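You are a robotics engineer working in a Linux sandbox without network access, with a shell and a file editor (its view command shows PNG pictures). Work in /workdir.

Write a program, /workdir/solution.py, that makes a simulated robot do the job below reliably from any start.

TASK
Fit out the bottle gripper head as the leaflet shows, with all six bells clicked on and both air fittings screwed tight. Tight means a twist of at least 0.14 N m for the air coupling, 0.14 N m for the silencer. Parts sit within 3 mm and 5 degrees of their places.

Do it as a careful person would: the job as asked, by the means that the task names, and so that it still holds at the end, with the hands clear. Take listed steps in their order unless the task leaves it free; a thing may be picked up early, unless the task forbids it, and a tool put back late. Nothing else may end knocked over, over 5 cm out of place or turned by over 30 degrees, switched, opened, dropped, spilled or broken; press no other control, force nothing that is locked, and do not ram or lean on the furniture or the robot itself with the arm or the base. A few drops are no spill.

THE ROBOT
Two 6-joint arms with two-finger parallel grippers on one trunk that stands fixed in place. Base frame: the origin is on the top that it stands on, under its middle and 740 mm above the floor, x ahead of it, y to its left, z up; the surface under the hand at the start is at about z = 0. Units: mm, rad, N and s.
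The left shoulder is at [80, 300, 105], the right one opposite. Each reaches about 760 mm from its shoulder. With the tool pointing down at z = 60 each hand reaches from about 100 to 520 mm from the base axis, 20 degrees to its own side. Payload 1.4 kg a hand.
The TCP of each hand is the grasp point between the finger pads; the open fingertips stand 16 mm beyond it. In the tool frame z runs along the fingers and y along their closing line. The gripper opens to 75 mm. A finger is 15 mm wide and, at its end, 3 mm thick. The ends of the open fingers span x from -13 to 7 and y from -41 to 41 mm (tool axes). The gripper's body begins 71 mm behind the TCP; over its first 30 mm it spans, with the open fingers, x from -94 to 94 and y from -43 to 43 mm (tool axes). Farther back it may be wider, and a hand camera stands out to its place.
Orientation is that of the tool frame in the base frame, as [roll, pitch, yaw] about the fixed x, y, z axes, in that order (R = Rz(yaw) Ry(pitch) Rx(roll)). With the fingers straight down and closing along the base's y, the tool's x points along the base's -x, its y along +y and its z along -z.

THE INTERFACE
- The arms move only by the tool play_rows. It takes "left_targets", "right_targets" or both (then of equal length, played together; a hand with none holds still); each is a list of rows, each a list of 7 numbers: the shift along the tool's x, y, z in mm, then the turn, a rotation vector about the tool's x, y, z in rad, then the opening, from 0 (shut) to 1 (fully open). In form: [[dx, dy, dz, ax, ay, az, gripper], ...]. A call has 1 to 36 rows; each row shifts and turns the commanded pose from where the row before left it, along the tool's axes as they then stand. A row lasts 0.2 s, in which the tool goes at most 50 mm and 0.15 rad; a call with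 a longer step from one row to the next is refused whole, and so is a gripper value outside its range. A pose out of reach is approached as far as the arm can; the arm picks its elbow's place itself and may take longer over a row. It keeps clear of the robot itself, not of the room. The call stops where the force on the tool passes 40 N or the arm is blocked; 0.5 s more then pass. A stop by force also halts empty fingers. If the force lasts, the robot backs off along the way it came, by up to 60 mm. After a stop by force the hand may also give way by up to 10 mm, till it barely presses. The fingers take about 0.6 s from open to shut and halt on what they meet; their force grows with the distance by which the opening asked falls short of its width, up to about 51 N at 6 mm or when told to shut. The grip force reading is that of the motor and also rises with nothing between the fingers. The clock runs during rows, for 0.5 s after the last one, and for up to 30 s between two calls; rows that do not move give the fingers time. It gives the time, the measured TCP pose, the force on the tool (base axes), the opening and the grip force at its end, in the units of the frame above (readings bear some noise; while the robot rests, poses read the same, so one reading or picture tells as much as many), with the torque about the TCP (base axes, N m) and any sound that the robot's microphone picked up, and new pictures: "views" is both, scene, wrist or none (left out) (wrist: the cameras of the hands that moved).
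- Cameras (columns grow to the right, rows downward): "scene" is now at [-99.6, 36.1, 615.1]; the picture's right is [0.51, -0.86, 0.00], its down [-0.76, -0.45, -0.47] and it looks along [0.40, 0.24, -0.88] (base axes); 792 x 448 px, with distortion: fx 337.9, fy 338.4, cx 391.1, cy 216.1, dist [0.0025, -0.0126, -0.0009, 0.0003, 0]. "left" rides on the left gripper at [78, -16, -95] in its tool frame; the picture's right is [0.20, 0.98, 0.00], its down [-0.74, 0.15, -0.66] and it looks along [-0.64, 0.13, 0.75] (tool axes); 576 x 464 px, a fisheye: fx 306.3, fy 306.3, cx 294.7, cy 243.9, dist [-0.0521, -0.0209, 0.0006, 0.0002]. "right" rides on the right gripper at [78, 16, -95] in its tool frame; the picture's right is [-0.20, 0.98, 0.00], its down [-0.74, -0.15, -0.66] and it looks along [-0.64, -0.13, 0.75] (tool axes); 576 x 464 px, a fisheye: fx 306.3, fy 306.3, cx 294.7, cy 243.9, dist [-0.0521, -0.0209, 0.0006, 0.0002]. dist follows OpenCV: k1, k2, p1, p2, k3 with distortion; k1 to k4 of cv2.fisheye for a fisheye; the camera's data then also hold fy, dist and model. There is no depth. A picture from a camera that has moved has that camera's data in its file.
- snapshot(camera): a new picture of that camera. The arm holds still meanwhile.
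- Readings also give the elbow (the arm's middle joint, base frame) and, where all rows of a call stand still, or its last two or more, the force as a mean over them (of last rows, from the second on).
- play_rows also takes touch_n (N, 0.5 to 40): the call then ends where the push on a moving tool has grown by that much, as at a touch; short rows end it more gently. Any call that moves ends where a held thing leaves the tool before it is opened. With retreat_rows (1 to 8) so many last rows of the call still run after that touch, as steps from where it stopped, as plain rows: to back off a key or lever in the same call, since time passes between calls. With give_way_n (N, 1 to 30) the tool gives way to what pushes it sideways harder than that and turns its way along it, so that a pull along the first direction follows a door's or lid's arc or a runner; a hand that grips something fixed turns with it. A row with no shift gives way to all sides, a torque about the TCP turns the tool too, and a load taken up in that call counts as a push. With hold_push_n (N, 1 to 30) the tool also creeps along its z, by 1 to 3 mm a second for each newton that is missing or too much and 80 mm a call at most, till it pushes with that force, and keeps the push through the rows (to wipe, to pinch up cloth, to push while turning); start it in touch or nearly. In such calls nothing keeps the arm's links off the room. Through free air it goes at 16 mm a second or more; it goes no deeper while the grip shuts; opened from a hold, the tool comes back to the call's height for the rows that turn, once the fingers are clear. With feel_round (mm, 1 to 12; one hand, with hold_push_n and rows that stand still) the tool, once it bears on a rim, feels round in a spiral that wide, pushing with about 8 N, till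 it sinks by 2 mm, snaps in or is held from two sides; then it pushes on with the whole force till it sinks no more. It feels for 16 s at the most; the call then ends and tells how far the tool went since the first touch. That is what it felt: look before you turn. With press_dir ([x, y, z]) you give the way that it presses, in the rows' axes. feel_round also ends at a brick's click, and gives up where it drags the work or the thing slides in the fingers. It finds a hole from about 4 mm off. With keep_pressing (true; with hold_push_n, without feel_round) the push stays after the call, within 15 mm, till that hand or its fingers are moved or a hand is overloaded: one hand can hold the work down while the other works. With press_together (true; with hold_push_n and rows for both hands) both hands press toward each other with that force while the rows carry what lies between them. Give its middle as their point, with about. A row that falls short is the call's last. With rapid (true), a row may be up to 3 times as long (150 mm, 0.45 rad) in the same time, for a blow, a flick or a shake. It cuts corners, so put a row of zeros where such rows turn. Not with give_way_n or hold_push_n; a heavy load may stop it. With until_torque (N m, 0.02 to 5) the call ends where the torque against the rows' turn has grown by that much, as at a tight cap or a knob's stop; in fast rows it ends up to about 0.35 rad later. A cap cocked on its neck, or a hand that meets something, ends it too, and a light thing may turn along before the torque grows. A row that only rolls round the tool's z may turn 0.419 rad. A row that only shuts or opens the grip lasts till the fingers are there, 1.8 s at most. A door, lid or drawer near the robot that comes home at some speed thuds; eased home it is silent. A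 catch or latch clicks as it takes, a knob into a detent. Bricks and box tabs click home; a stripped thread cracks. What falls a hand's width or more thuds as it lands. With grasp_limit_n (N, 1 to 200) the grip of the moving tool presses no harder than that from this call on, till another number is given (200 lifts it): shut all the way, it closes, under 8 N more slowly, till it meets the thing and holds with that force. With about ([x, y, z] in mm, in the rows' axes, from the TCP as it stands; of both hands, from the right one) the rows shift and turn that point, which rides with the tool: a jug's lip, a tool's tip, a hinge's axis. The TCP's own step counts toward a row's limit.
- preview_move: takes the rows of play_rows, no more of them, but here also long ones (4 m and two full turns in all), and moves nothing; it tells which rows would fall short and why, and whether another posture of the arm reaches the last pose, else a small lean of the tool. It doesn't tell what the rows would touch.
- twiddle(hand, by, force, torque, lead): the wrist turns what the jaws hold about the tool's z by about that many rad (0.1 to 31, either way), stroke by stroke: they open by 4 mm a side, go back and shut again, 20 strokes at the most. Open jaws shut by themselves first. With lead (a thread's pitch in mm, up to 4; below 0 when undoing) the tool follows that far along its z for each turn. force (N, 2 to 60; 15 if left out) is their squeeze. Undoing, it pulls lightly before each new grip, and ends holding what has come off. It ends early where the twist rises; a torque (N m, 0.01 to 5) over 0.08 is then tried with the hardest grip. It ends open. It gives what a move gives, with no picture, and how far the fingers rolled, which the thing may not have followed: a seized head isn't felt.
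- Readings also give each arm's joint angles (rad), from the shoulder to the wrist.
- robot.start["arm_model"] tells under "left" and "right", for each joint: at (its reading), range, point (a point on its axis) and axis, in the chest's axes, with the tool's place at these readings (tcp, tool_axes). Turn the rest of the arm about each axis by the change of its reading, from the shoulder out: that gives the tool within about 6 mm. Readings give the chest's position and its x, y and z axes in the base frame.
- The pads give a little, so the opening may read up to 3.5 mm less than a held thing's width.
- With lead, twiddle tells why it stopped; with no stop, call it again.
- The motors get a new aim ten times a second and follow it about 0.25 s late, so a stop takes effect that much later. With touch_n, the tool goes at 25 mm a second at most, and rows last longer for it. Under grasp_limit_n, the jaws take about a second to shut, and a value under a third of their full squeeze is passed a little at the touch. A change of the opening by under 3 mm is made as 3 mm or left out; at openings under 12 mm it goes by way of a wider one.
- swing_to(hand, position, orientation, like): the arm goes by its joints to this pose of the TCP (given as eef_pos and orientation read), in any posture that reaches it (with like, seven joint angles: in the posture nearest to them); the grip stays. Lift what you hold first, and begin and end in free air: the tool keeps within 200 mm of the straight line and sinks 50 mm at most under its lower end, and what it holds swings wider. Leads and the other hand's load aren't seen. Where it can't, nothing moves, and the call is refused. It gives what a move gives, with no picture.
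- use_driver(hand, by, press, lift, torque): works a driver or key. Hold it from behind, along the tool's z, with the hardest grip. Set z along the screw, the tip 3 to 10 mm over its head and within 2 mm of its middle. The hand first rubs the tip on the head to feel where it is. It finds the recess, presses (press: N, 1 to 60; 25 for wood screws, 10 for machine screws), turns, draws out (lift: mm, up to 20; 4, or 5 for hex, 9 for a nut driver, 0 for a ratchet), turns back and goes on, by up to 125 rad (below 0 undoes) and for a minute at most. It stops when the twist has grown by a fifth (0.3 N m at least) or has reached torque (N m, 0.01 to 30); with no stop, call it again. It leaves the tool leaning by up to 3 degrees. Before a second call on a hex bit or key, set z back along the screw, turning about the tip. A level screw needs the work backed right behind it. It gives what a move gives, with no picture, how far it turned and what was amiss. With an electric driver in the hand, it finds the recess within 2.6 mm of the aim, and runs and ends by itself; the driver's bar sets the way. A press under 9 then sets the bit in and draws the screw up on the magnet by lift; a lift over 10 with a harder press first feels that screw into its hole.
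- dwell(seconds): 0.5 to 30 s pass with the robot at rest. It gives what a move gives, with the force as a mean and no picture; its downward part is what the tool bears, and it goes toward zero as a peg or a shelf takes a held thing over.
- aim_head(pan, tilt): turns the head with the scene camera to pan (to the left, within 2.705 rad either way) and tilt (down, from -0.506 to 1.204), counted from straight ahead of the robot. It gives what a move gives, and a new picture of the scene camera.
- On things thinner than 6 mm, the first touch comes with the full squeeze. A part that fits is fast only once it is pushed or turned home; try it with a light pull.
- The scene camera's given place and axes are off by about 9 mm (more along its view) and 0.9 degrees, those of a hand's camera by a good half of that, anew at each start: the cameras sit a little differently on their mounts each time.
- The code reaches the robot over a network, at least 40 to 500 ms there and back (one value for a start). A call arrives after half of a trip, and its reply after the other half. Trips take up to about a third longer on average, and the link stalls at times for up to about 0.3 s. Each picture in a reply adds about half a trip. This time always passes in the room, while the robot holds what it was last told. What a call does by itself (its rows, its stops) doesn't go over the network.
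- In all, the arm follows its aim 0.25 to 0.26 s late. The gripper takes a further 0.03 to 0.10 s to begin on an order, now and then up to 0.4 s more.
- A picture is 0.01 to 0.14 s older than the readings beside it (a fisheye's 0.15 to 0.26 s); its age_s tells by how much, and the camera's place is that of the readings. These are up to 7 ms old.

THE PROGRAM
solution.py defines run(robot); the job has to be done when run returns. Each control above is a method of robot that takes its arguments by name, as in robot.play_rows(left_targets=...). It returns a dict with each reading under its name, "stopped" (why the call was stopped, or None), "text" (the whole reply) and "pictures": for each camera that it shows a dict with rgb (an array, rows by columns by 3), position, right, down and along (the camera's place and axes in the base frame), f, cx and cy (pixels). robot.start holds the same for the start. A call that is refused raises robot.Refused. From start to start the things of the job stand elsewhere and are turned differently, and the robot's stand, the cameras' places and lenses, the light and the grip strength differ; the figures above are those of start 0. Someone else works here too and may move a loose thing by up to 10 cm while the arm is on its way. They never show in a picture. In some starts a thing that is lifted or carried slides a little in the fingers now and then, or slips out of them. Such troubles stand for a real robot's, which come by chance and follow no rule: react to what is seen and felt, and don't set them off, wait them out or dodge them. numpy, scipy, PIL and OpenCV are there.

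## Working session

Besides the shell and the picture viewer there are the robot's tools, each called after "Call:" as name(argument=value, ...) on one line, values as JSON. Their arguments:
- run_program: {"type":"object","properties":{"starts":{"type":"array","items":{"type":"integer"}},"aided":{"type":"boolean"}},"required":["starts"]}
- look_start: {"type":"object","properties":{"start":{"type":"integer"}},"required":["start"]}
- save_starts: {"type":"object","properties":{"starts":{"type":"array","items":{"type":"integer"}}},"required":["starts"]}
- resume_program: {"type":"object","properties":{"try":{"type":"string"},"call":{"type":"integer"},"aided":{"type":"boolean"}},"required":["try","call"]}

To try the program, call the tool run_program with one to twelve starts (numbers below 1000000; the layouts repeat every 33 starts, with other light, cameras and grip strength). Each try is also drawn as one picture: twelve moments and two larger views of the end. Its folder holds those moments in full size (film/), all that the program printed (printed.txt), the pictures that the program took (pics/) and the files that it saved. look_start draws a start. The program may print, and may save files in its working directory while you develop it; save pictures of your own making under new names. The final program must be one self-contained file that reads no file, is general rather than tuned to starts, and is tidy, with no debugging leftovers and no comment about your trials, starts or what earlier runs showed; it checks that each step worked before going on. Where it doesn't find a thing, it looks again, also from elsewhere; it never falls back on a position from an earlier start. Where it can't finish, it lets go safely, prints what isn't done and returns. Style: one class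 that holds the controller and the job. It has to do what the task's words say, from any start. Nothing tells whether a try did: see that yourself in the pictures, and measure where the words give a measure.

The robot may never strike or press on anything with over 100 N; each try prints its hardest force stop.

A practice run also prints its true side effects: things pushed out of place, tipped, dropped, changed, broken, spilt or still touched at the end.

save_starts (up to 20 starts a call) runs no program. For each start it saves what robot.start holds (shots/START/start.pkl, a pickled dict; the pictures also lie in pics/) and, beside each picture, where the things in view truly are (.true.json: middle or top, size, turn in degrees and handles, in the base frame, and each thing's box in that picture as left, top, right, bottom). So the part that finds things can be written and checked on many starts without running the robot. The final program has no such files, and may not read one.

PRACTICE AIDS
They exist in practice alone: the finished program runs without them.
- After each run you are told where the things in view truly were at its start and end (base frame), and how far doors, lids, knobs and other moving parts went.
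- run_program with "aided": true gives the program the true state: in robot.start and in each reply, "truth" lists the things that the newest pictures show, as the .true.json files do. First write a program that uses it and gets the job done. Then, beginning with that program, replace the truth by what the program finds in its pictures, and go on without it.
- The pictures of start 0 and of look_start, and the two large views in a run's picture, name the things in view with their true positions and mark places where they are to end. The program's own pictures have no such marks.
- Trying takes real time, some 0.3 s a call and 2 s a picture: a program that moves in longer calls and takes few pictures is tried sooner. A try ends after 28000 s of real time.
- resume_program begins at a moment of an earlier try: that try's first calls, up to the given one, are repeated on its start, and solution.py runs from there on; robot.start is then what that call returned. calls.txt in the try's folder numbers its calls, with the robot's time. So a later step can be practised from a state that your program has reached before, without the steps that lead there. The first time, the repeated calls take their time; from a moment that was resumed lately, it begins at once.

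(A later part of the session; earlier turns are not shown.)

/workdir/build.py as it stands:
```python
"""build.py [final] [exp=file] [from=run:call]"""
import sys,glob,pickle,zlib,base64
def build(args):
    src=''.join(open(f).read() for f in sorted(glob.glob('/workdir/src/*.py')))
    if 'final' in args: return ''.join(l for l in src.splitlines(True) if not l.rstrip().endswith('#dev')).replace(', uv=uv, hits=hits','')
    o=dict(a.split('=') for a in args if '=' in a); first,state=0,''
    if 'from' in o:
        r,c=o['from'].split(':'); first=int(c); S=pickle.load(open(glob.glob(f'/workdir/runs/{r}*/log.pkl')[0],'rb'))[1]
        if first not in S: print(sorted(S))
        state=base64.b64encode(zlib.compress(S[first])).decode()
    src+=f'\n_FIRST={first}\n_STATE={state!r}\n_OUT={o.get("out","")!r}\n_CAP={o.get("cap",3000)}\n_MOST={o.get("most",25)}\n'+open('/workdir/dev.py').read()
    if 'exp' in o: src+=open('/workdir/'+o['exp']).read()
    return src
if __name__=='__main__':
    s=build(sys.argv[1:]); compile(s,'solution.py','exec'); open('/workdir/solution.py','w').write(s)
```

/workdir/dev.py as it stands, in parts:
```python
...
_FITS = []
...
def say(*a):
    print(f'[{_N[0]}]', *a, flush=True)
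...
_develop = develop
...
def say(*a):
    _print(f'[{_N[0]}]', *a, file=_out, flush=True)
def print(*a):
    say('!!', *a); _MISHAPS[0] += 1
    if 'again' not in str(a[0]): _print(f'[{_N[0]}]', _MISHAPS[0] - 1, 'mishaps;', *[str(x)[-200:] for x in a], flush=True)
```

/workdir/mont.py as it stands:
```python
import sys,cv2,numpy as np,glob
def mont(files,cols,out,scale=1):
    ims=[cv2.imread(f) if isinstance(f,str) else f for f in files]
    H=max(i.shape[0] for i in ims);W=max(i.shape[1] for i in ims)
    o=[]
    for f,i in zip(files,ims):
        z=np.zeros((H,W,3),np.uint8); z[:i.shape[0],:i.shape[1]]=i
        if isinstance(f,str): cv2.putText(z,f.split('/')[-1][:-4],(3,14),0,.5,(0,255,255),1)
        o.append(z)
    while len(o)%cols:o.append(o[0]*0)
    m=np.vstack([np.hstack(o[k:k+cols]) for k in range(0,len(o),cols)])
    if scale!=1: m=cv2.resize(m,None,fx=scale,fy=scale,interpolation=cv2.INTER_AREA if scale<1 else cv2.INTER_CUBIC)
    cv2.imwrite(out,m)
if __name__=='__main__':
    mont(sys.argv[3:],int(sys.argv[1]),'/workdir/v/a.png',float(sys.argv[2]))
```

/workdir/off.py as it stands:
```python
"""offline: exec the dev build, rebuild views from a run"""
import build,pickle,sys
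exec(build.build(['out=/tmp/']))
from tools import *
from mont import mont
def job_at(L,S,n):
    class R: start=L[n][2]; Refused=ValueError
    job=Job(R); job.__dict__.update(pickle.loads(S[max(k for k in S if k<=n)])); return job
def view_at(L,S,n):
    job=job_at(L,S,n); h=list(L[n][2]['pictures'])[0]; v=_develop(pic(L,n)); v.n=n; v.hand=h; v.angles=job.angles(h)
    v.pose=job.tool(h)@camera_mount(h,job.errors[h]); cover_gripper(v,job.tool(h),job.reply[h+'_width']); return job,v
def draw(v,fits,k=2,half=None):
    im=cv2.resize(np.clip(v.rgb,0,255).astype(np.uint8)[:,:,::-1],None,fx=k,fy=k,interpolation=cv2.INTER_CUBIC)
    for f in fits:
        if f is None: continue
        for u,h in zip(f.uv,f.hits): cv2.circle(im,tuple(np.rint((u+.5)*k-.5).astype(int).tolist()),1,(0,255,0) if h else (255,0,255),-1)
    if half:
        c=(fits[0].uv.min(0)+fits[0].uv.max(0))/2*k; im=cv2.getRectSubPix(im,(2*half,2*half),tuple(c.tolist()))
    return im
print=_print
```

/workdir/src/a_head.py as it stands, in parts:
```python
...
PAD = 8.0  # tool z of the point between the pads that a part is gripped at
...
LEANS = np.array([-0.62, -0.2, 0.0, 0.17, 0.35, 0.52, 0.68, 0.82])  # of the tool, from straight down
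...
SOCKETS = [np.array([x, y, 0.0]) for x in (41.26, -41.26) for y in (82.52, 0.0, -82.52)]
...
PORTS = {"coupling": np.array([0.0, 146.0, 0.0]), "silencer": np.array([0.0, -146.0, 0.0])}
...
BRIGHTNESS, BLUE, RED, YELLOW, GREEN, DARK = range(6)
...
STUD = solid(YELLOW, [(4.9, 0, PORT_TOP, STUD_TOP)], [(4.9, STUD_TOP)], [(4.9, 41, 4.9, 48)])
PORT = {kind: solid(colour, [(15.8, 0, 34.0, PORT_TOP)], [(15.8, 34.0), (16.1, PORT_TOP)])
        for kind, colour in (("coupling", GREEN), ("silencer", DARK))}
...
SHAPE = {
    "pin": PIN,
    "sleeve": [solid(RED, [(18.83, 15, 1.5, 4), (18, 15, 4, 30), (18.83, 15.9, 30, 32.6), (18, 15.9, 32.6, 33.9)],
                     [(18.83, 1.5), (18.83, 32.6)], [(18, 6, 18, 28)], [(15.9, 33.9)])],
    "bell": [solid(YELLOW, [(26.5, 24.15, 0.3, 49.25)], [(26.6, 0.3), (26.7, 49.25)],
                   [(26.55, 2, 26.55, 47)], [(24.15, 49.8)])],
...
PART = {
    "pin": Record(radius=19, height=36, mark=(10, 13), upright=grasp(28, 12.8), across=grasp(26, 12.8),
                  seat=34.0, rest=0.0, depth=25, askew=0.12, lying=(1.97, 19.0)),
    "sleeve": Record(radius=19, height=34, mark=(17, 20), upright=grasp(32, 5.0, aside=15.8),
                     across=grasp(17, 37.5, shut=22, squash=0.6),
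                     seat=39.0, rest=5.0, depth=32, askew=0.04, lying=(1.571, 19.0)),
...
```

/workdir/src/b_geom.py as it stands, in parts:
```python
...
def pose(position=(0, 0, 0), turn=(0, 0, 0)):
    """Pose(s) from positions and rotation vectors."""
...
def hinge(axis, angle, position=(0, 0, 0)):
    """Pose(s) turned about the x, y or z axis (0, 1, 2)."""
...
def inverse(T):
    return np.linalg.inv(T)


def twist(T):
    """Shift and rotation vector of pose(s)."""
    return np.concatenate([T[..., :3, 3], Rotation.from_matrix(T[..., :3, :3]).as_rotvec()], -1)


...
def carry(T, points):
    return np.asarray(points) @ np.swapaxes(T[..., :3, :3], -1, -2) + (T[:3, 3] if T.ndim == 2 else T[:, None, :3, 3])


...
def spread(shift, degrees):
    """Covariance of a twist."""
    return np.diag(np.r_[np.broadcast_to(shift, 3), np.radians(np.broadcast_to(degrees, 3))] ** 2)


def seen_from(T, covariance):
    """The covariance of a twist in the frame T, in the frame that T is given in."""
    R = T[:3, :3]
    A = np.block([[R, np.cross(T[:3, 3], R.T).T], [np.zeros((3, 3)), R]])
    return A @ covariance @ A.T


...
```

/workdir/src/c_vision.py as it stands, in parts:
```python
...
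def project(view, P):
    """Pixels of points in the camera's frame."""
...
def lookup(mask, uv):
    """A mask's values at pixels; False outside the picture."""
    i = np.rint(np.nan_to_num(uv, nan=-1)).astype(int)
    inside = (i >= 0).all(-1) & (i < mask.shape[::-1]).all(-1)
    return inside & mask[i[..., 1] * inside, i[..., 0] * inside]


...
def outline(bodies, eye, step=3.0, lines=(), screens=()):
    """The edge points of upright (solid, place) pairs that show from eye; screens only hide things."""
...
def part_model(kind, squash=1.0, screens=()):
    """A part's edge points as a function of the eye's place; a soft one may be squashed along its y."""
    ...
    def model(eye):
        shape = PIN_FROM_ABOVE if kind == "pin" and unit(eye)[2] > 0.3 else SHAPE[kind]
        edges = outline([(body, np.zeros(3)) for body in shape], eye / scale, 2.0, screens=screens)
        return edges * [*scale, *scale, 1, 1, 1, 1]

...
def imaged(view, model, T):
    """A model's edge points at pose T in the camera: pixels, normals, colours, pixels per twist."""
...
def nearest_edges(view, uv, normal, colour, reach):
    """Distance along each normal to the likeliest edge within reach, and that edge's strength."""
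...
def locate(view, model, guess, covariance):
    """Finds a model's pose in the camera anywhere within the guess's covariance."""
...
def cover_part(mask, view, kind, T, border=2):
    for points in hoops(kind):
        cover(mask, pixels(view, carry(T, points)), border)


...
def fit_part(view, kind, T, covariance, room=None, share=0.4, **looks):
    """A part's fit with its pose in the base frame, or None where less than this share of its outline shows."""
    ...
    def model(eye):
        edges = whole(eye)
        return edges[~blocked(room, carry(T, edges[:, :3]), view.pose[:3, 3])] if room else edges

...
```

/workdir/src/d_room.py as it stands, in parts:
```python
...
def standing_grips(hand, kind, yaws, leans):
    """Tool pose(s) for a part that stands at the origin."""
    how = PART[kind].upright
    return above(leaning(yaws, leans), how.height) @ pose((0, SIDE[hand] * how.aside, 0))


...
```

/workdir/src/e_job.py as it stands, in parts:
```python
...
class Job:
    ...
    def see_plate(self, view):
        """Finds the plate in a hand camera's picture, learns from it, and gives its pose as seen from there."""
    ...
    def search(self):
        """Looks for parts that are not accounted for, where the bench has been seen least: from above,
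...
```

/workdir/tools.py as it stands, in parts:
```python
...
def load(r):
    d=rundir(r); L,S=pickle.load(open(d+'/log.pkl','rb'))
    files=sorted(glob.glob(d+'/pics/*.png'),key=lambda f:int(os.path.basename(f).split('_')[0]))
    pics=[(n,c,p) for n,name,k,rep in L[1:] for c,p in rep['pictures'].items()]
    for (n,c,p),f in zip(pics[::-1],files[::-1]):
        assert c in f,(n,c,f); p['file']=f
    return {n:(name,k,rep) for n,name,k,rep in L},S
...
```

```bash
cd /workdir && cat > /tmp/fs3.py <<'E'
import glob,re,sys,pickle,numpy as np
np.set_printoptions(precision=2,suppress=True)
rows=[]
for d in sorted(glob.glob('runs/02[5-9]_*')+glob.glob('runs/03*')):
    try: L=open(d+'/say.txt').read().split('\n')
    except Exception as e: continue
    for i,l in enumerate(L):
        m=re.match(r'\[\d+\] (pin|bell|coupling|silencer) (left|right) cost.*-> \[(.*?)\] lean (\d+)',l)
        if m:
            kind=m.group(1); hand=m.group(2); goal=m.group(3).split(); lean=m.group(4)
            if float(goal[2])==0 and (abs(float(goal[0]))<0.1 or abs(abs(float(goal[0]))-41.26)<.1):
                h=None;low=None
                for l2 in L[i+1:i+60]:
                    if re.search(r' (left|right) cost',l2) or '!!' in l2: break
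                    m2=re.match(r'\[(\d+)\]\s+held \[(.*?)\] \[(.*?)\]',l2)
                    if m2 and h is None: h=(int(m2.group(1)),[float(x) for x in m2.group(3).split()])
                    m2=re.match(r'\[(\d+)\]\s+lower off \[(.*?)\]',l2)
                    if m2 and low is None: low=float(m2.group(2).split()[2])
                if h and low is not None: rows.append((d[5:],kind,hand,int(lean),h[0],np.array(h[1]),low))
for kind in 'pin','bell','coupling','silencer':
    for sel in (0,1):
        A=np.array([r[5] for r in rows if r[1]==kind and (r[6]>7)==sel])
        if len(A): print(kind,sel,len(A),np.median(A,0),A.std(0))
pickle.dump([r for r in rows if r[1] in('coupling','silencer')],open('/tmp/fit_rows.pkl','wb'))
E
python3 /tmp/fs3.py; sed -n 1,260p src/c_vision.py
```

```text
pin 0 284 [ 1.21  0.11 -0.01  0.02 -2.97  0.  ] [0.82 0.22 0.63 0.27 1.79 0.15]
pin 1 3 [ 1.75  0.14 -0.77  0.06 -3.51 -0.02] [0.54 0.13 0.3  0.12 1.24 0.03]
bell 0 230 [ 0.08 -0.11 -0.35  0.   -0.08  0.  ] [0.79 0.27 1.96 0.15 0.56 0.05]
bell 1 44 [-0.14 -0.15 -0.15 -0.01 -0.07  0.  ] [0.5  0.21 0.59 0.13 0.22 0.06]
coupling 0 26 [-0.58  0.05 -0.44 -0.03  0.04  0.  ] [0.38 0.13 0.51 0.11 0.49 0.03]
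coupling 1 21 [-0.39  0.08 -0.51  0.    0.08  0.  ] [0.66 0.24 0.94 0.15 0.91 0.02]
silencer 0 42 [-0.09  0.02 -0.81  0.05 -0.04 -0.01] [0.49 0.12 0.65 0.17 0.65 0.1 ]
silencer 1 1 [ 0.19  0.2  -0.63  0.05  0.08 -0.01] [0. 0. 0. 0. 0. 0.]
# ---------------------------------------------------------------- pictures


def develop(picture):
    """A picture with its lens, white-balanced and split into the channels that edges are sought in."""
    rgb = picture["rgb"].astype(np.float32)
    view = Record(focal=np.array([picture["f"], picture.get("fy", picture["f"])]), fields={},
                  centre=np.array([picture["cx"], picture["cy"]]), dist=np.array(picture["dist"], float),
                  fisheye=picture["model"] == "fisheye", pose=pose(picture["position"]))
    u, _, vt = np.linalg.svd(np.column_stack([picture["right"], picture["down"], picture["along"]]))
    view.pose[:3, :3] = u @ vt
    rows, columns = np.indices(rgb.shape[:2])
    view.lit = np.zeros(rgb.shape[:2], bool)
    view.lit[3:-3, 3:-3] = True
    if view.fisheye:
        view.lit &= np.hypot(columns - view.centre[0], rows - view.centre[1]) < 0.98 * view.focal[0]
    sample = rgb[view.lit][::7]
    sample = sample[(sample.min(1) > 50) & (sample.max(1) < 245)]
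    view.rgb = rgb / np.median(sample / sample.mean(1, keepdims=True), 0) * (150 / np.median(sample))
    r, g, b = cv2.split(cv2.GaussianBlur(view.rgb, (0, 0), 0.6))
    grey = (r + g + b) / 3
    view.channels = [grey, b - (r + g) / 2, r - (g + b) / 2, (r + g) / 2 - b, g - (r + b) / 2, -grey]
    view.free = view.lit.copy()
    return view


def project(view, P):
    """Pixels of points in the camera's frame."""
    k = view.dist
    if view.fisheye:
        r = np.hypot(P[..., 0], P[..., 1]) + 1e-9
        t = np.minimum(np.arctan2(r, P[..., 2]), 1.35)
        scale = t * (1 + t ** 2 * (k[0] + t ** 2 * (k[1] + t ** 2 * (k[2] + t ** 2 * k[3])))) / r
        return P[..., :2] * scale[..., None] * view.focal + view.centre
    z = np.maximum(P[..., 2], 1e-3)
    x, y = np.clip(P[..., 0] / z, -1.7, 1.7), np.clip(P[..., 1] / z, -1.2, 1.2)
    r2 = x * x + y * y
    d = 1 + r2 * (k[0] + r2 * (k[1] + r2 * k[4]))
    return np.stack([x * d + 2 * k[2] * x * y + k[3] * (r2 + 2 * x * x),
                     y * d + k[2] * (r2 + 2 * y * y) + 2 * k[3] * x * y], -1) * view.focal + view.centre


def pixels(view, points):
    """Pixels of points in the base frame."""
    return project(view, carry(inverse(view.pose), points))


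def ground(view, uv, z):
    """The points at height z that pixels show; NaN for those above the horizon."""
    K = np.array([[view.focal[0], 0, view.centre[0]], [0, view.focal[1], view.centre[1]], [0, 0, 1]])
    undistort = cv2.fisheye.undistortPoints if view.fisheye else cv2.undistortPoints
    flat = undistort(np.array(uv, float).reshape(-1, 1, 2), K, view.dist).reshape(-1, 2)
    rays = np.column_stack([flat, np.ones(len(flat))]) @ view.pose[:3, :3].T
    eye = view.pose[:3, 3]
    return eye + rays * ((z - eye[2]) / np.where(rays[:, 2] < -0.05, rays[:, 2], np.nan))[:, None]


def lookup(mask, uv):
    """A mask's values at pixels; False outside the picture."""
    i = np.rint(np.nan_to_num(uv, nan=-1)).astype(int)
    inside = (i >= 0).all(-1) & (i < mask.shape[::-1]).all(-1)
    return inside & mask[i[..., 1] * inside, i[..., 0] * inside]


def cover(mask, uv, border=0):
    """Clears the convex hull of some pixels in a mask."""
    hull = cv2.convexHull(np.rint(uv).astype(np.int32))
    cv2.fillConvexPoly(mask.view(np.uint8), hull, 0)
    if border:
        cv2.polylines(mask.view(np.uint8), [hull], True, 0, 2 * border)


def colour_masks(view):
    hue, saturation, value = cv2.split(cv2.cvtColor(cv2.GaussianBlur(view.rgb, (0, 0), 0.7) / 255, cv2.COLOR_RGB2HSV))
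    vivid = view.free & (value * saturation > 0.07)
    return {"pin": vivid & (hue > 205) & (hue < 240) & (saturation > 0.5),
            "sleeve": vivid & ((hue < 17) | (hue > 350)) & (saturation > 0.55),
            "bell": vivid & (hue > 35) & (hue < 60) & (saturation > 0.6),
            "coupling": vivid & (hue > 110) & (hue < 170) & (saturation > 0.4),
            "silencer": vivid & (hue > 18) & (hue < 35) & (saturation > 0.4)}


def blobs(mask, least):
    """Centre and area of a mask's patches."""
    count, _, stats, centres = cv2.connectedComponentsWithStats(mask.astype(np.uint8))
    return [(centres[i], stats[i, 4]) for i in range(1, count) if stats[i, 4] >= least]


# ---------------------------------------------------------------- fitting outlines


def crossed(points, eye, tubes, beyond=False):
    """Which tubes (x, y, r, bore, z0, z1) lie on each point's line of sight, in front or also beyond."""
    (px, py, pz), (dx, dy, dz) = points.T[..., None], (eye - points).T[..., None]
    dz = np.where(abs(dz) < 1e-6, 1e-6, dz)
    ta, tb = (tubes[:, 4] + 0.15 - pz) / dz, (tubes[:, 5] - 0.15 - pz) / dz
    t0, t1 = np.maximum(np.minimum(ta, tb), -3 if beyond else 0), np.minimum(np.maximum(ta, tb), 1)
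    ox, oy = px - tubes[:, 0], py - tubes[:, 1]
    nearest = np.clip(-(ox * dx + oy * dy) / (dx * dx + dy * dy + 1e-9), t0, np.maximum(t0, t1))
    least, first, last = (np.hypot(ox + t * dx, oy + t * dy) for t in (nearest, t0, t1))
    return (t1 > t0) & (least < tubes[:, 2] - 0.15) & (beyond | (np.maximum(first, last) > tubes[:, 3] + 0.15))


def line_edges(a, b, outward, colour, step):
    """Edge points along a line, as rows of: point, tangent, outward direction, colour."""
    a, b = np.array(a, float), np.array(b, float)
    count = int(np.linalg.norm(b - a) / step) + 1
    t = (np.arange(count)[:, None] + 0.5) / count
    return np.column_stack([a + t * (b - a), np.tile([*unit(b - a), *outward, colour], (count, 1))])


def outline(bodies, eye, step=3.0, lines=(), screens=()):
    """The edge points of upright (solid, place) pairs that show from eye; screens only hide things."""
    rows = [line_edges(a, b, (0, 0, 1), BRIGHTNESS, 2 * step) for a, b in lines]
    for body, place in bodies:
        for colour, rings in ((body.colour, body.rings), (BRIGHTNESS, body.inner)):
            for r, z in rings:
                a = np.linspace(0, 2 * np.pi, max(10, int(2 * np.pi * r / step)), endpoint=False)
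                out = np.column_stack([np.cos(a), np.sin(a), 0 * a])
                ring = place + r * out + [0, 0, z]
                rows.append(np.column_stack([ring, np.cross([0, 0, 1], out), out, 0 * a + colour]))
        e = eye - place
        for r0, z0, r1, z1 in body.walls:
            cosine = (r0 + (r1 - r0) / (z1 - z0) * (e[2] - z0)) / (np.hypot(e[0], e[1]) + 1e-9)
            for sign in (1, -1) if abs(cosine) < 0.9 else ():
                a = np.arctan2(e[1], e[0]) + sign * np.arccos(cosine)
                out = np.array([np.cos(a), np.sin(a), 0])
                foot, top = place + r0 * out + [0, 0, z0], place + r1 * out + [0, 0, z1]
                rows.append(line_edges(foot, top, out, body.colour, step))
    tubes = np.array([(p[0], p[1], r, bore, z0 + p[2], z1 + p[2], body.colour)
                      for body, p in [*bodies, *screens] for r, bore, z0, z1 in body.tubes])
    edges = np.vstack(rows)
    edges = edges[~crossed(edges[:, :3], eye, tubes).any(1)]
    same = (tubes[:, 6] == edges[:, 9:]) & (edges[:, 9:] != BRIGHTNESS)
    return edges[~(crossed(edges[:, :3], eye, tubes, True) & same).any(1)]


def part_model(kind, squash=1.0, screens=()):
    """A part's edge points as a function of the eye's place; a soft one may be squashed along its y."""
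    scale = np.array([1, squash, 1])

    def model(eye):
        shape = PIN_FROM_ABOVE if kind == "pin" and unit(eye)[2] > 0.3 else SHAPE[kind]
        edges = outline([(body, np.zeros(3)) for body in shape], eye / scale, 2.0, screens=screens)
        return edges * [*scale, *scale, 1, 1, 1, 1]

    return model


def finger_model(width):
    """The outline of the fingertips, in the tool's frame."""
    rows = []
    for s in (1, -1):
        back, heel, tip, corner, knee, root = (FINGERTIP + [0, width / 2, 0]) * [1, s, 1]
        rows += [line_edges(a, b, outward, DARK, step) for a, b, outward, step in (
            (back, heel, (0, -s, 0.3), 1.6), (heel, tip, (0, -s, 0.3), 1.3), (tip, corner, (0, 0, 1), 0.45),
            (corner, knee, (0, s, 0), 1.4), (knee, root, (0, s, 0), 3.0))]
    return lambda eye: np.vstack(rows)


def imaged(view, model, T):
    """A model's edge points at pose T in the camera: pixels, normals, colours, pixels per twist."""
    edges = model(inverse(T)[:3, 3])
    P = carry(T, edges[:, :3])
    uv = project(view, P)
    shown = lookup(view.free, uv) & (P[:, 2] > 10)
    edges, P, uv = edges[shown], P[shown], uv[shown]
    D = np.stack([project(view, P + 0.01 * axis) - uv for axis in T[:3, :3].T], -1) / 0.01
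    tangent = np.einsum("nij,nj->ni", D, edges[:, 3:6])
    normal = unit(tangent[:, ::-1] * [1, -1])
    normal[np.einsum("ni,nij,nj->n", normal, D, edges[:, 6:9]) < 0] *= -1
    return uv, normal, edges[:, 9].astype(int), np.concatenate([D, np.cross(edges[:, None, :3], D)], -1)


def nearest_edges(view, uv, normal, colour, reach):
    """Distance along each normal to the likeliest edge within reach, and that edge's strength."""
    steps = np.arange(-reach - 1, reach + 1.01, 0.5)
    grid = (uv[:, None] + normal[:, None] * steps[:, None]).astype(np.float32)
    profile = np.zeros(grid.shape[:2], np.float32)
    for c in np.unique(colour):
        profile[colour == c] = cv2.remap(view.channels[c], grid[colour == c], None, cv2.INTER_CUBIC,
                                         borderMode=cv2.BORDER_REPLICATE)
    fall = profile[:, :-2] - profile[:, 2:]
    fall[colour == BRIGHTNESS] = abs(fall[colour == BRIGHTNESS])
    a, b, c, steps = fall[:, :-2], fall[:, 1:-1], fall[:, 2:], steps[2:-2]
    merit = ((b >= a) & (b > c) & (b > 2.5)) * np.sqrt(abs(b)) * np.exp(-0.7 * (steps / reach) ** 2)
    best = np.arange(len(uv)), merit.argmax(1)
    a, b, c = a[best], b[best], c[best]
    found = merit[best] > 0
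    return (steps[best[1]] + 0.25 * (a - c) / np.minimum(a - 2 * b + c, -1e-6)) * found, b * found


def refine(view, model, guess, covariance, T):
    """Pulls a model's pose T in the camera onto the edges nearby, held back by the guess's covariance."""
    stiffness = inverse(covariance)
    for reach in 4, 2.5, 1.5, 1.5:
        uv, normal, colour, J = imaged(view, model, T)
        if len(uv) < 12:
            return None
        gap, strength = nearest_edges(view, uv, normal, colour, reach)
        J = np.einsum("ni,nij->nj", normal, J)
        back, x = twist(inverse(T) @ guess), np.zeros(6)
        for share in (1, 0.6, 0.4, 0.3):
            weight = np.minimum(strength / 12, 1) / (1 + ((gap - J @ x) / max(0.5, reach * share)) ** 2) ** 2
            information = J.T @ (J * weight[:, None])
            x = np.linalg.solve(information + stiffness, J.T @ (weight * gap) + stiffness @ back)
        T = T @ untwist(x)
    hits = (strength > 4) & (abs(gap - J @ x) < 0.8)
    off = twist(inverse(guess) @ T)
    return Record(pose=T, information=information, pull=stiffness @ off, surprise=np.sqrt(off @ stiffness @ off),
                  score=hits.mean(), count=len(uv), uv=uv, hits=hits)


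def edge_field(view, colour, blur):
    """Blurred edge directions of a channel as complex numbers; doubled in angle for brightness."""
    if (colour, blur) not in view.fields:
        gx, gy = (cv2.Sobel(view.channels[colour], -1, *order) / -8 for order in ((1, 0), (0, 1)))
        size = np.hypot(gx, gy) + 1e-6
        field = ((gx + 1j * gy) / size) ** (2 if colour == BRIGHTNESS else 1) * size ** 2 / (size ** 2 + 25) * view.lit
        view.fields[colour, blur] = (cv2.GaussianBlur(field.real, (0, 0), blur)
                                     + 1j * cv2.GaussianBlur(field.imag, (0, 0), blur)) * np.hypot(1, blur / 1.5)
    return view.fields[colour, blur]


def agreement(view, uv, normal, colour, blur):
    """How well sets of edge points (sets, points, 2) lie on edges that run their way."""
    rows, columns = view.lit.shape
    index = np.clip(uv[..., 1] + 0.5, 0, rows - 1).astype(int) * columns
    index += np.clip(uv[..., 0] + 0.5, 0, columns - 1).astype(int)
    total = np.zeros(len(uv))
    for c in np.unique(colour):
        own = colour == c
        turn = (normal[own] @ [1, -1j]) ** (2 if c == BRIGHTNESS else 1)
        total += (edge_field(view, c, blur).ravel()[index[:, own]] @ turn.astype(np.complex64)).real
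    return total / len(colour)


def locate(view, model, guess, covariance):
    """Finds a model's pose in the camera anywhere within the guess's covariance."""
    uv, normal, colour, J = imaged(view, model, guess)
    if len(uv) < 12:
        return None
    random = np.random.default_rng(0)
    few = random.permutation(len(uv))[:260]
    uv, normal, colour = uv[few], normal[few], colour[few]
    root = np.linalg.cholesky(covariance)
    _, sizes, axes = np.linalg.svd((J[few] @ root).reshape(-1, 6) / np.sqrt(len(few)), full_matrices=False)
    basis = root @ axes.T
    shifts = (J[few] @ basis).reshape(-1, 6).T.astype(np.float32)
    count = int(np.clip(np.prod(1 + sizes / 1.2) * 30, 200, 16000))
    tries = random.normal(size=(count, 6)) * np.where(sizes > 1.5, 1.3, 0.3)
    for blur, keep in ((3.5, 40), (2.5, 30), (1.5, 20), (1.0, 12)):
        merit = np.concatenate([agreement(view, uv + (batch @ shifts).reshape(len(batch), -1, 2), normal, colour, blur)
                                for batch in np.array_split(tries, len(tries) // 2000 + 1)])
        merit -= 0.003 * (tries ** 2).sum(1)
        leaders = []
        for x in tries[np.argsort(-merit)[:600]]:
            if len(leaders) < keep and (not leaders or np.linalg.norm((leaders - x) * sizes, axis=1).min() > blur):
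                leaders.append(x)
        jitter = random.normal(size=(60, 1, 6)) * np.minimum(0.45 * blur / (sizes + 1e-6), 0.6)
```

```bash
cd /workdir && sed -n 260,420p src/c_vision.py; grep -n -A14 'def standing_grips' src/*.py; cat tools.py
```

```text
        jitter = random.normal(size=(60, 1, 6)) * np.minimum(0.45 * blur / (sizes + 1e-6), 0.6)
        tries = np.vstack([leaders, (leaders + jitter).reshape(-1, 6)])
    leaders = leaders[:3 if sizes[0] > 4 else 1]
    fits = [refine(view, model, guess, covariance, guess @ untwist(basis @ x)) for x in leaders]
    return max(filter(None, fits), key=lambda fit: fit.score - 0.002 * fit.surprise ** 2, default=None)


def plate_model(stages=(0,) * 6, fitted=(), step=3.5):
    """The plate's edges when each socket holds so many of pin, sleeve and bell."""
    bodies, screens = [], []
    for place, stage in zip(SOCKETS, stages):
        parts = [(SHAPE[kind][0], place + [0, 0, PART[kind].seat]) for kind in LAYERS[:stage]]
        bodies += [(SOCKET, place)] + [(AIR_HOLE, place + [0, -11, 0])] * (stage == 0) + parts[2:]
        screens += parts[:2]
    for kind, place in PORTS.items():
        bodies += [(PORT[kind], place)] + [(STUD, place)] * (kind not in fitted)
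        screens += [(body, place + [0, 0, PORT_TOP]) for body in SHAPE[kind] if kind in fitted]
    corners = [(a * PLATE_HALF[0], b * PLATE_HALF[1], PLATE_TOP) for a, b in ((1, 1), (1, -1), (-1, -1), (-1, 1))]
    return lambda eye: outline(bodies, eye, step, list(zip(corners, corners[1:] + corners[:1])), screens)


def find_plate(view):
    """The plate in a scene picture: tries every turn about each green patch."""
    model, to_camera, trials = plate_model(), inverse(view.pose), []
    nudges = np.array([(u, v) for u in range(-4, 5, 2) for v in range(-4, 5, 2)])[:, None]
    for centre, _ in blobs(colour_masks(view)["coupling"], 25):
        port = ground(view, centre, PORT_TOP)[0] * [1, 1, 0]
        if not np.linalg.norm(port) < 800:
            continue
        for yaw in np.radians(np.arange(-90, 91, 2.0)):
            T = to_camera @ hinge(2, yaw, port) @ pose(-PORTS["coupling"])
            uv, normal, colour, _ = imaged(view, model, T)
            if len(uv) > 300:
                trials.append((agreement(view, uv + nudges, normal, colour, 1.5).max(), T))
    trials.sort(key=lambda trial: -trial[0])
    fits = [locate(view, model, T, spread([7, 7, 7], [0.7, 0.7, 1.5])) for _, T in trials[:3]]
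    return best_of(fits)


def leaflet_corners():
    corners = [(0, y * LEAFLET_HALF, z * LEAFLET_LENGTH) for y, z in ((1, 1), (-1, 1), (-1, 0), (1, 0))]
    return carry(hinge(1, LEAFLET_LEAN), corners)


def find_leaflet(view, plate):
    corners = leaflet_corners()
    edges = np.vstack([line_edges(corners[k], corners[k - 1], (0, 0, 1), BRIGHTNESS, 5) for k in range(4)])
    guess = inverse(view.pose) @ plate @ pose(LEAFLET_PLACE)
    return locate(view, lambda eye: edges, guess, spread([25, 45, 1.5], [0.3, 1, 5]))


# ---------------------------------------------------------------- loose parts


def circle(r, z, count=12):
    a = np.arange(count) * 2 * np.pi / count
    return np.column_stack([r * np.cos(a), r * np.sin(a), 0 * a + z])


def hoops(kind, inset=0.0):
    """For each tube of a part, the points round its two ends."""
    return [np.vstack([circle(r - inset, z0), circle(r - inset, z1)])
            for body in SHAPE[kind] for r, _, z0, z1 in body.tubes]


def skin(kind):
    """Points all over a part."""
    return np.vstack([circle(r, z, 24) for body in SHAPE[kind] for *radii, z0, z1 in body.tubes for r in radii if r
                      for z in np.linspace(z0, z1, int((z1 - z0) / 5) + 2)])


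def cover_part(mask, view, kind, T, border=2):
    for points in hoops(kind):
        cover(mask, pixels(view, carry(T, points)), border)


def cover_gripper(view, tool, width):
    """Takes the fingers and their housing out of a hand camera's picture."""
    for s in (1, -1):
        slices = [[(x, s * (width / 2 + y), z) for x, y in ((back, 0), (FINGER_FRONT, 0), (FINGER_FRONT, thickness))]
                  for z, back, thickness in FINGER]
        for lower, upper in zip(slices, slices[1:]):
            cover(view.free, pixels(view, carry(tool, lower + upper)), 2)
    housing = [(x, y, z) for x in (-94, 12) for y in (-48, 48) for z in (-58, -100)]
    cover(view.free, pixels(view, carry(tool, housing)), 2)


def cover_balls(view, balls):
    a = np.arange(12)[:, None] * np.pi / 6
    for centre, r in zip(carry(inverse(view.pose), balls[:, :3]), balls[:, 3]):
        if centre[2] > r:
            across = np.linalg.svd(centre[None])[2][1:]
            cover(view.free, project(view, centre + r * (np.cos(a) * across[0] + np.sin(a) * across[1])))


def tilt(T):
    return np.arccos(np.clip(T[..., 2, 2], -1, 1))


def misfit(T):
    """How much of the allowed 3 mm and 5 degrees a pose, counted from its seat, uses up."""
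    return max(np.linalg.norm(T[:3, 3]) / 3, tilt(T) / np.radians(5))


def at_rest(kind, T):
    """The pose that a part settles in on the table: standing, lying, or a bell also on its head."""
    on_head = kind == "bell" and tilt(T) > 2.4
    on_foot = tilt(T) < (1.0 if kind == "pin" else 0.7)
    lean, height = (0, 0) if on_foot else (np.pi, PART[kind].height) if on_head else PART[kind].lying
    return hinge(2, np.arctan2(T[1, 2], T[0, 2]), T[:3, 3] * [1, 1, 0]) @ hinge(1, lean, (0, 0, height))


def resting(kind, T):
    """Whether a part simply stands or lies on the table."""
    rest = at_rest(kind, T)
    return abs(T[2, 3] - rest[2, 3]) < 7 and abs(tilt(T) - tilt(rest)) < 0.08


def propped(kind, T, room):
    """Whether a part just touches something besides the table."""
    points = carry(T, skin(kind))
    return points[:, 2].min() > -5 and -8 < clearance(room, np.insert(points, 3, 0, 1)[None])[0] < 5


def convincing(kind, fit, least):
    """Whether a fit has this score; it takes more to believe that a part does not rest on the table."""
    return bool(fit) and fit.score > (least if resting(kind, fit.pose) else 0.68)


def whereabouts(kind, T, slack):
    """Covariance of a part's pose that is known to so many mm; one that rests on the table stays flat on it."""
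    if resting(kind, T):
        return seen_from(inverse(T) @ pose(T[:3, 3]), spread([slack, slack, 1.5], [0.5, 0.5, 10]))
    return seen_from(pose((0, 0, PART[kind].mark[0])), spread(slack, [1.5 * slack, 1.5 * slack, 1]))


def behind_box(T, low, high, points, eye):
    """Which points a box with these corners in the frame T hides from the eye."""
    start, end = carry(inverse(T), points), carry(inverse(T), eye)
    t = (np.array([low, high])[:, None] - start) / (end - start + 1e-9)
    return np.maximum(t.min(0).max(1), 0) < np.minimum(t.max(0).min(1), 1)


def blocked(room, points, eye):
    """Which points the plate, the leaflet or a post hides from the eye."""
    (x, y), half = PLATE_HALF, LEAFLET_HALF + 2
    return (crossed(points, eye, np.insert(room.posts, 4, 0, 1)).any(1)
            | behind_box(room.plate, (-x, -y, 0), (x, y, PLATE_TOP), points, eye)
            | behind_box(room.leaflet @ hinge(1, LEAFLET_LEAN), (0, -half, 0), (2, half, LEAFLET_LENGTH), points, eye))


def fit_part(view, kind, T, covariance, room=None, share=0.4, **looks):
    """A part's fit with its pose in the base frame, or None where less than this share of its outline shows."""
    whole = part_model(kind, **looks)

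    def model(eye):
        edges = whole(eye)
        return edges[~blocked(room, carry(T, edges[:, :3]), view.pose[:3, 3])] if room else edges

    fit = locate(view, model, inverse(view.pose) @ T, covariance)
    if fit is None or fit.count < share * len(whole(inverse(fit.pose)[:3, 3])):
src/d_room.py:200:def standing_grips(hand, kind, yaws, leans):
src/d_room.py-201-    """Tool pose(s) for a part that stands at the origin."""
src/d_room.py-202-    how = PART[kind].upright
src/d_room.py-203-    return above(leaning(yaws, leans), how.height) @ pose((0, SIDE[hand] * how.aside, 0))
src/d_room.py-204-
src/d_room.py-205-
src/d_room.py-206-def lying_grips(kind, T, leans):
src/d_room.py-207-    """Tool poses (..., leans, 2) across the axis of lying part(s), from its top's side and from its foot's."""
src/d_room.py-208-    heading = np.arctan2(T[..., 1, 2], T[..., 0, 2])[..., None, None] + [np.pi, 0]
src/d_room.py-209-    tools = leaning(heading, np.asarray(leans)[:, None])
src/d_room.py-210-    tools[..., :3, 3] += grip_point(PART[kind].across, T)[..., None, None, :]
src/d_room.py-211-    return tools
src/d_room.py-212-
src/d_room.py-213-
src/d_room.py-214-def set_downs(kind, how, in_hand, spots, yaws, attitude):
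import glob,pickle,cv2,numpy as np,os
def rundir(r): return (glob.glob(f'/workdir/runs/{r}') or glob.glob(f'/workdir/runs/{r}*'))[0]
def load(r):
    d=rundir(r); L,S=pickle.load(open(d+'/log.pkl','rb'))
    files=sorted(glob.glob(d+'/pics/*.png'),key=lambda f:int(os.path.basename(f).split('_')[0]))
    pics=[(n,c,p) for n,name,k,rep in L[1:] for c,p in rep['pictures'].items()]
    for (n,c,p),f in zip(pics[::-1],files[::-1]):
        assert c in f,(n,c,f); p['file']=f
    return {n:(name,k,rep) for n,name,k,rep in L},S
def pic(L,n):
    p=dict(list(L[n][2]['pictures'].values())[0]); p['rgb']=cv2.imread(p['file'])[:,:,::-1].copy(); return p
```

```bash
cd /workdir && cat > u18.py <<'E'
exec(open('off.py').read())
rows=pickle.load(open('/tmp/fit_rows.pkl','rb'))
data=[]
for name,kind,hand,lean,n,tw,low in rows:
    L,S=load(name); job,v=view_at(L,S,n); tool=job.tool(hand)
    ln=LEANS[np.argmin(abs(np.degrees(LEANS)-lean-.5))]
    ih=inverse(standing_grips(hand,kind,0.0,ln)); ih=ih@hinge(2,np.arctan2(-ih[1,0],ih[1,1]))
    v.fields={}
    data.append((name,kind,hand,lean,low,v,tool,ih))
pickle.dump([(a,b,c,d,e,dict(v.__dict__),t,ih) for a,b,c,d,e,v,t,ih in data],open('/tmp/fit_views.pkl','wb'))
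E
python3 u18.py; ls -la /tmp/fit_views.pkl
cat > u19.py <<'E'
exec(open('off.py').read())
data=[(a,b,c,d,e,Record(**v),t,ih) for a,b,c,d,e,v,t,ih in pickle.load(open('/tmp/fit_views.pkl','rb'))]
def ev(kind,cov,show=False):
    out=[]
    for name,k,hand,lean,low,v,tool,ih in data:
        if k!=kind: continue
        pads=inverse(ih)@pose((0,0,PAD))
        f=fit_part(v,kind,tool@ih,seen_from(pads,cov))
        if f is None: continue
        # displacement of the foot, in the horizontal tool frame
        d=(inverse(tool@ih)@f.pose); y=tool[:3,1]; x=np.cross(y,[0,0,-1]); w=f.pose[:3,3]-(tool@ih)[:3,3]
        out.append([w@x,w@y,w[2],np.degrees(twist(f.pose@inverse(tool@ih))[3:]@y),f.score,low>7])
        if show: print(name,hand,lean,np.array(out[-1]))
    A=np.array(out,float); print(kind,len(A),'median',np.median(A,0),'std',A.std(0)); 
    if A[:,-1].sum()>2: print('   ok',np.median(A[A[:,-1]==0],0),'caught',np.median(A[A[:,-1]==1],0))
    return A
if __name__=='__main__':
  for kind in 'silencer','coupling':
    for cov in spread(.8,.6),spread([4,1,4],[1.5,7,2]):
        ev(kind,cov)
E
python3 u19.py
```

```text
-rw-r--r-- 1 agent agent 914156232 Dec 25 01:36 /tmp/fit_views.pklbash: 13988 Killed                     python3 u19.py
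```

```bash
cd /workdir && rm /tmp/fit_views.pkl; python3 - <<'E'
import re
s=open('u18.py').read()
s=s.replace("    v.fields={}\n    data.append((name,kind,hand,lean,low,v,tool,ih))","    data.append((name,kind,hand,lean,low,(pic(L,n),v.free,v.pose),tool,ih))")
s=s.replace("[(a,b,c,d,e,dict(v.__dict__),t,ih) for a,b,c,d,e,v,t,ih in data]","data")
open('u18.py','w').write(s)
s=open('u19.py').read()
s=s.replace("data=[(a,b,c,d,e,Record(**v),t,ih) for a,b,c,d,e,v,t,ih in pickle.load(open('/tmp/fit_views.pkl','rb'))]","data=pickle.load(open('/tmp/fit_views.pkl','rb'))\ndef mk(v):\n    w=_develop(v[0]); w.free=v[1].copy(); w.pose=v[2]; return w")
s=s.replace("        if k!=kind: continue\n","        if k!=kind: continue\n        v=mk(v); _FITS.clear()\n")
open('u19.py','w').write(s)
E
python3 u18.py; ls -la /tmp/fit_views.pkl; time python3 u19.py
```

```text
-rw-r--r-- 1 agent agent 96317019 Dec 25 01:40 /tmp/fit_views.pkl
silencer 43 median [-0.19  0.02  1.13  0.05  0.75  0.  ] std [0.59 0.24 0.74 0.12 0.15 0.15]
silencer 43 median [ 0.25  0.06  2.   -0.64  0.81  0.  ] std [1.14 0.36 0.95 1.12 0.15 0.15]
coupling 47 median [-0.53  0.08  1.03  0.1   0.64  0.  ] std [0.48 0.22 0.7  0.1  0.12 0.5 ]
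   ok [-0.55  0.07  1.1   0.09  0.65  0.  ] caught [-0.52  0.1   0.86  0.14  0.63  1.  ]
coupling 47 median [-0.5   0.06  1.35  0.12  0.68  0.  ] std [0.9  0.26 1.66 0.72 0.13 0.5 ]
   ok [-0.59  0.1   1.35  0.2   0.69  0.  ] caught [-0.5   0.05  1.4  -0.02  0.67  1.  ]
real	0m40.525s
user	1m9.680s
sys	0m3.173s
```

```bash
cd /workdir && cat > u20.py <<'E'
exec(open('u19.py').read().split("if __name__")[0])
from collections import defaultdict
for kind in 'silencer','coupling':
    G=defaultdict(list)
    for name,k,hand,lean,low,v,tool,ih in data:
        if k!=kind: continue
        v=mk(v); _FITS.clear(); pads=inverse(ih)@pose((0,0,PAD))
        f=fit_part(v,kind,tool@ih,seen_from(pads,spread(.8,.6)))
        if f is None: continue
        T=inverse(v.pose)@f.pose; model=part_model(kind); e=model(inverse(T)[:3,3])
        P=carry(T,e[:,:3]); shown=lookup(v.free,project(v,P))&(P[:,2]>10); e=e[shown]
        uv,nrm,col,J=imaged(v,model,T); gap,st=nearest_edges(v,uv,nrm,col,2.5)
        for ee,g,s,n in zip(e,gap,st,nrm):
            r=np.hypot(*ee[:2]); wall=abs(ee[5])>.5
            key=('wall' if wall else 'ring',round(r,1) if not wall else round(r),int(ee[2]//8*8) if wall else round(ee[2],1),'side' if abs(n[0])>.75 else 'up' if n[1]<0 else 'down')
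            G[key].append((g,s))
    print(kind)
    for key in sorted(G):
        A=np.array(G[key]); ok=A[:,1]>4
        if len(A)>30: print('  ',key,len(A),'found %.2f'%ok.mean(),'gap %.2f +- %.2f px'%(np.median(A[ok,0]),A[ok,0].std()) if ok.any() else '', 'str %.0f'%np.median(A[:,1]))
E
python3 u20.py
```

```text
silencer
   ('ring', np.float64(7.9), np.float64(45.0), 'down') 366 found 0.79 gap 0.48 +- 0.46 px str 7
   ('ring', np.float64(7.9), np.float64(45.0), 'side') 119 found 0.86 gap -0.13 +- 0.43 px str 7
   ('ring', np.float64(8.0), np.float64(45.1), 'down') 364 found 0.96 gap 0.47 +- 0.60 px str 45
   ('ring', np.float64(8.0), np.float64(45.1), 'side') 145 found 0.94 gap 0.08 +- 0.79 px str 44
   ('ring', np.float64(8.0), np.float64(45.1), 'up') 349 found 0.63 gap -0.03 +- 0.73 px str 5
   ('ring', np.float64(11.0), np.float64(22.1), 'side') 156 found 0.62 gap 0.02 +- 0.46 px str 4
   ('ring', np.float64(11.0), np.float64(22.1), 'up') 464 found 0.97 gap 0.21 +- 0.38 px str 9
   ('ring', np.float64(13.3), np.float64(0.3), 'side') 32 found 0.97 gap 0.03 +- 0.29 px str 35
   ('ring', np.float64(13.3), np.float64(0.3), 'up') 70 found 0.64 gap 0.08 +- 1.05 px str 8
   ('ring', np.float64(13.3), np.float64(22.0), 'down') 33 found 0.85 gap 0.65 +- 0.60 px str 41
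   ('ring', np.float64(13.4), np.float64(0.3), 'side') 251 found 0.99 gap -0.01 +- 0.30 px str 35
   ('ring', np.float64(13.4), np.float64(0.3), 'up') 479 found 0.66 gap 0.16 +- 0.78 px str 9
   ('wall', 8, 40, 'side') 92 found 0.79 gap -0.02 +- 0.40 px str 6
   ('wall', 9, 32, 'side') 175 found 0.82 gap -0.12 +- 0.43 px str 6
   ('wall', 10, 24, 'side') 172 found 0.77 gap -0.15 +- 0.54 px str 5
   ('wall', 11, 16, 'side') 43 found 0.47 gap 0.33 +- 0.42 px str 4
   ('wall', 13, 0, 'side') 65 found 0.97 gap 0.04 +- 0.27 px str 33
coupling
   ('ring', np.float64(4.3), np.float64(43.3), 'down') 231 found 0.94 gap 0.13 +- 0.32 px str 14
   ('ring', np.float64(4.3), np.float64(43.3), 'side') 145 found 0.96 gap -0.04 +- 0.37 px str 13
   ('ring', np.float64(4.4), np.float64(43.4), 'down') 231 found 0.99 gap 0.19 +- 0.36 px str 31
   ('ring', np.float64(4.4), np.float64(43.4), 'side') 150 found 1.00 gap 0.33 +- 0.43 px str 37
   ('ring', np.float64(4.4), np.float64(43.4), 'up') 230 found 0.87 gap 0.23 +- 0.78 px str 11
   ('ring', np.float64(5.6), np.float64(34.5), 'side') 143 found 0.89 gap -0.47 +- 0.85 px str 9
   ('ring', np.float64(5.6), np.float64(34.5), 'up') 37 found 0.97 gap -0.05 +- 0.56 px str 7
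   ('ring', np.float64(5.6), np.float64(37.2), 'down') 89 found 0.92 gap 0.10 +- 0.51 px str 7
   ('ring', np.float64(5.6), np.float64(37.2), 'side') 179 found 0.91 gap -0.17 +- 0.66 px str 8
   ('ring', np.float64(6.9), np.float64(22.0), 'side') 195 found 0.58 gap -0.49 +- 0.65 px str 4
   ('ring', np.float64(6.9), np.float64(22.0), 'up') 322 found 0.79 gap -0.57 +- 0.50 px str 5
   ('ring', np.float64(6.9), np.float64(27.6), 'down') 87 found 0.91 gap -0.42 +- 0.62 px str 8
   ('ring', np.float64(6.9), np.float64(27.6), 'side') 204 found 0.77 gap -0.04 +- 0.61 px str 7
   ('ring', np.float64(13.3), np.float64(0.3), 'side') 47 found 0.98 gap 0.01 +- 0.29 px str 8
   ('ring', np.float64(13.3), np.float64(0.3), 'up') 61 found 0.52 gap 0.21 +- 0.63 px str 4
   ('ring', np.float64(13.3), np.float64(22.0), 'down') 70 found 0.14 gap -0.47 +- 0.88 px str 3
   ('ring', np.float64(13.4), np.float64(0.3), 'side') 268 found 0.95 gap -0.01 +- 0.52 px str 7
   ('ring', np.float64(13.4), np.float64(0.3), 'up') 532 found 0.64 gap 0.08 +- 0.66 px str 5
   ('ring', np.float64(13.4), np.float64(22.0), 'down') 201 found 0.12 gap -0.34 +- 0.39 px str 0
   ('wall', 4, 32, 'side') 76 found 0.92 gap -0.85 +- 0.86 px str 9
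   ('wall', 4, 40, 'side') 94 found 0.96 gap -0.70 +- 0.64 px str 10
   ('wall', 5, 24, 'side') 70 found 0.90 gap -0.94 +- 1.25 px str 10
   ('wall', 5, 32, 'side') 78 found 0.95 gap -0.11 +- 1.12 px str 10
   ('wall', 6, 32, 'side') 94 found 0.90 gap -0.39 +- 0.55 px str 8
   ('wall', 7, 16, 'side') 94 found 0.70 gap -0.33 +- 0.65 px str 5
   ('wall', 7, 24, 'side') 94 found 0.74 gap 0.07 +- 0.42 px str 6
   ('wall', 13, 0, 'side') 58 found 1.00 gap 0.11 +- 0.42 px str 8
```

```bash
cd /workdir && cat > u21.py <<'E'
exec(open('u19.py').read().split("if __name__")[0])
import copy
base=copy.deepcopy(SHAPE['coupling'])
def variant(name):
    s=copy.deepcopy(base)
    if 'dark' in name: s[0].colour=DARK
    if 'slim' in name:
        s[1].rings=[(6.7, 22), (6.8, 27.6), (5.45, 34.5), (5.55, 37.2), (4.3, 43.3)]
        s[1].walls=[(6.8, 23, 6.8, 26.7), (4.45, 29, 4.45, 33), (5.5, 35, 5.5, 36.7), (4.05, 38.5, 4.05, 42.3)]
        s[1].inner=[(4.42,43.4)]
    if 'notop' in name: s[0].rings=s[0].rings[:1]
    SHAPE['coupling']=s
for name in 'dark','slim','dark slim':
    print(name); variant(name)
    for cov in spread(.8,.6),spread([4,1,4],[1.5,7,2]): ev('coupling',cov)
E
time python3 u21.py
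```

```text
dark
coupling 47 median [-0.49  0.06  1.1   0.11  0.72  0.  ] std [0.54 0.18 0.71 0.11 0.1  0.5 ]
   ok [-0.5   0.05  1.14  0.08  0.73  0.  ] caught [-0.29  0.07  0.86  0.13  0.69  1.  ]
coupling 47 median [-0.21  0.03  1.45  0.    0.74  0.  ] std [0.96 0.15 0.82 0.4  0.1  0.5 ]
   ok [-0.28  0.03  1.5  -0.03  0.75  0.  ] caught [-0.14  0.06  1.33  0.16  0.73  1.  ]
slim
coupling 47 median [-0.47  0.08  1.03  0.1   0.69  0.  ] std [0.5  0.2  0.7  0.1  0.12 0.5 ]
   ok [-0.49  0.07  1.08  0.09  0.73  0.  ] caught [-0.47  0.1   0.9   0.12  0.68  1.  ]
coupling 47 median [-0.33  0.04  1.4  -0.03  0.73  0.  ] std [2.36 0.4  1.32 1.69 0.13 0.5 ]
   ok [-0.33  0.04  1.36 -0.13  0.75  0.  ] caught [-0.29  0.04  1.5  -0.02  0.7   1.  ]
dark slim
coupling 47 median [-0.46  0.07  1.07  0.1   0.78  0.  ] std [0.57 0.18 0.71 0.11 0.11 0.5 ]
   ok [-0.46  0.05  1.11  0.08  0.8   0.  ] caught [-0.25  0.08  0.89  0.14  0.74  1.  ]
coupling 47 median [-0.12 -0.01  1.62 -0.11  0.8   0.  ] std [0.96 0.13 0.81 1.76 0.11 0.5 ]
   ok [-0.25 -0.01  1.64 -0.15  0.81  0.  ] caught [ 0.15  0.02  1.37 -0.06  0.79  1.  ]
real	0m55.508s
user	1m42.106s
sys	0m2.923s
```

```bash
cd /workdir && cat > u22.py <<'E'
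exec(open('off.py').read())
rows=pickle.load(open('/tmp/fit_rows.pkl','rb'))
R={'coupling':[],'silencer':[]}
for name,kind,hand,lean,n,tw,low in rows:
    L,S=load(name); job,v=view_at(L,S,n); tool=job.tool(hand); _FITS.clear()
    ln=LEANS[np.argmin(abs(np.degrees(LEANS)-lean-.5))]
    ih=inverse(standing_grips(hand,kind,0.0,ln)); job.held=Record(kind=kind,pose=ih,how=PART[kind].upright)
    P=job.see_plate(v)
    if P is None: continue
    tool=job.tool(hand); cover_part(v.free,v,kind,tool@ih,3)
    base=P@pose(PORTS[kind]); y=tool[:3,1]; x=np.cross(y,[0,0,-1]); out=[]
    for bodies in [STUD],[PORT[kind]]:
        f=locate(v,lambda eye:outline([(b,np.zeros(3)) for b in bodies],eye,1.0,screens=[(STUD,np.zeros(3))]+[(SHAPE['bell'][0],s+[0,0,46.2]-PORTS[kind]) for s in SOCKETS]),inverse(v.pose)@base,spread([1.5,1.5,.05],.02))
        if f is None: out+= [np.nan]*5; continue
        w=(v.pose@f.pose)[:3,3]-base[:3,3]; out+=[w@x,w@y,w@P[:3,0],w@P[:3,1],f.score]
    R[kind].append(out+[x@P[:3,1],low>7])
for k,A in R.items():
    A=np.array(A,float); print(k,len(A),'\n',np.nanmedian(A,0),'\n',np.nanstd(A,0))
    if A[:,-1].sum()>2: print(np.nanmedian(A[A[:,-1]==0],0),np.nanmedian(A[A[:,-1]==1],0),sep='\n')
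E
time python3 u22.py
```

```text
coupling 47 
 [ 0.11 -0.68  0.18  0.25  0.53 -0.51 -0.12 -0.33  0.25  0.67 -0.86  0.  ] 
 [0.28 0.76 0.72 0.51 0.09 0.77 0.43 0.68 0.81 0.17 0.38 0.5 ]
[ 0.14 -0.61 -0.    0.31  0.53 -0.42 -0.13  0.03  0.18  0.73 -0.78  0.  ]
[ 0.04 -0.77  0.36  0.13  0.56 -0.67 -0.07 -0.57  0.3   0.59 -0.86  1.  ]
silencer 43 
 [ 0.16  0.04 -0.14 -0.    1.   -0.01  0.08 -0.    0.1   0.99  0.26  0.  ] 
 [0.52 0.12 0.28 0.5  0.1  0.16 0.07 0.06 0.13 0.04 0.49 0.15]
real	0m32.631s
user	1m1.824s
sys	0m0.304s
```

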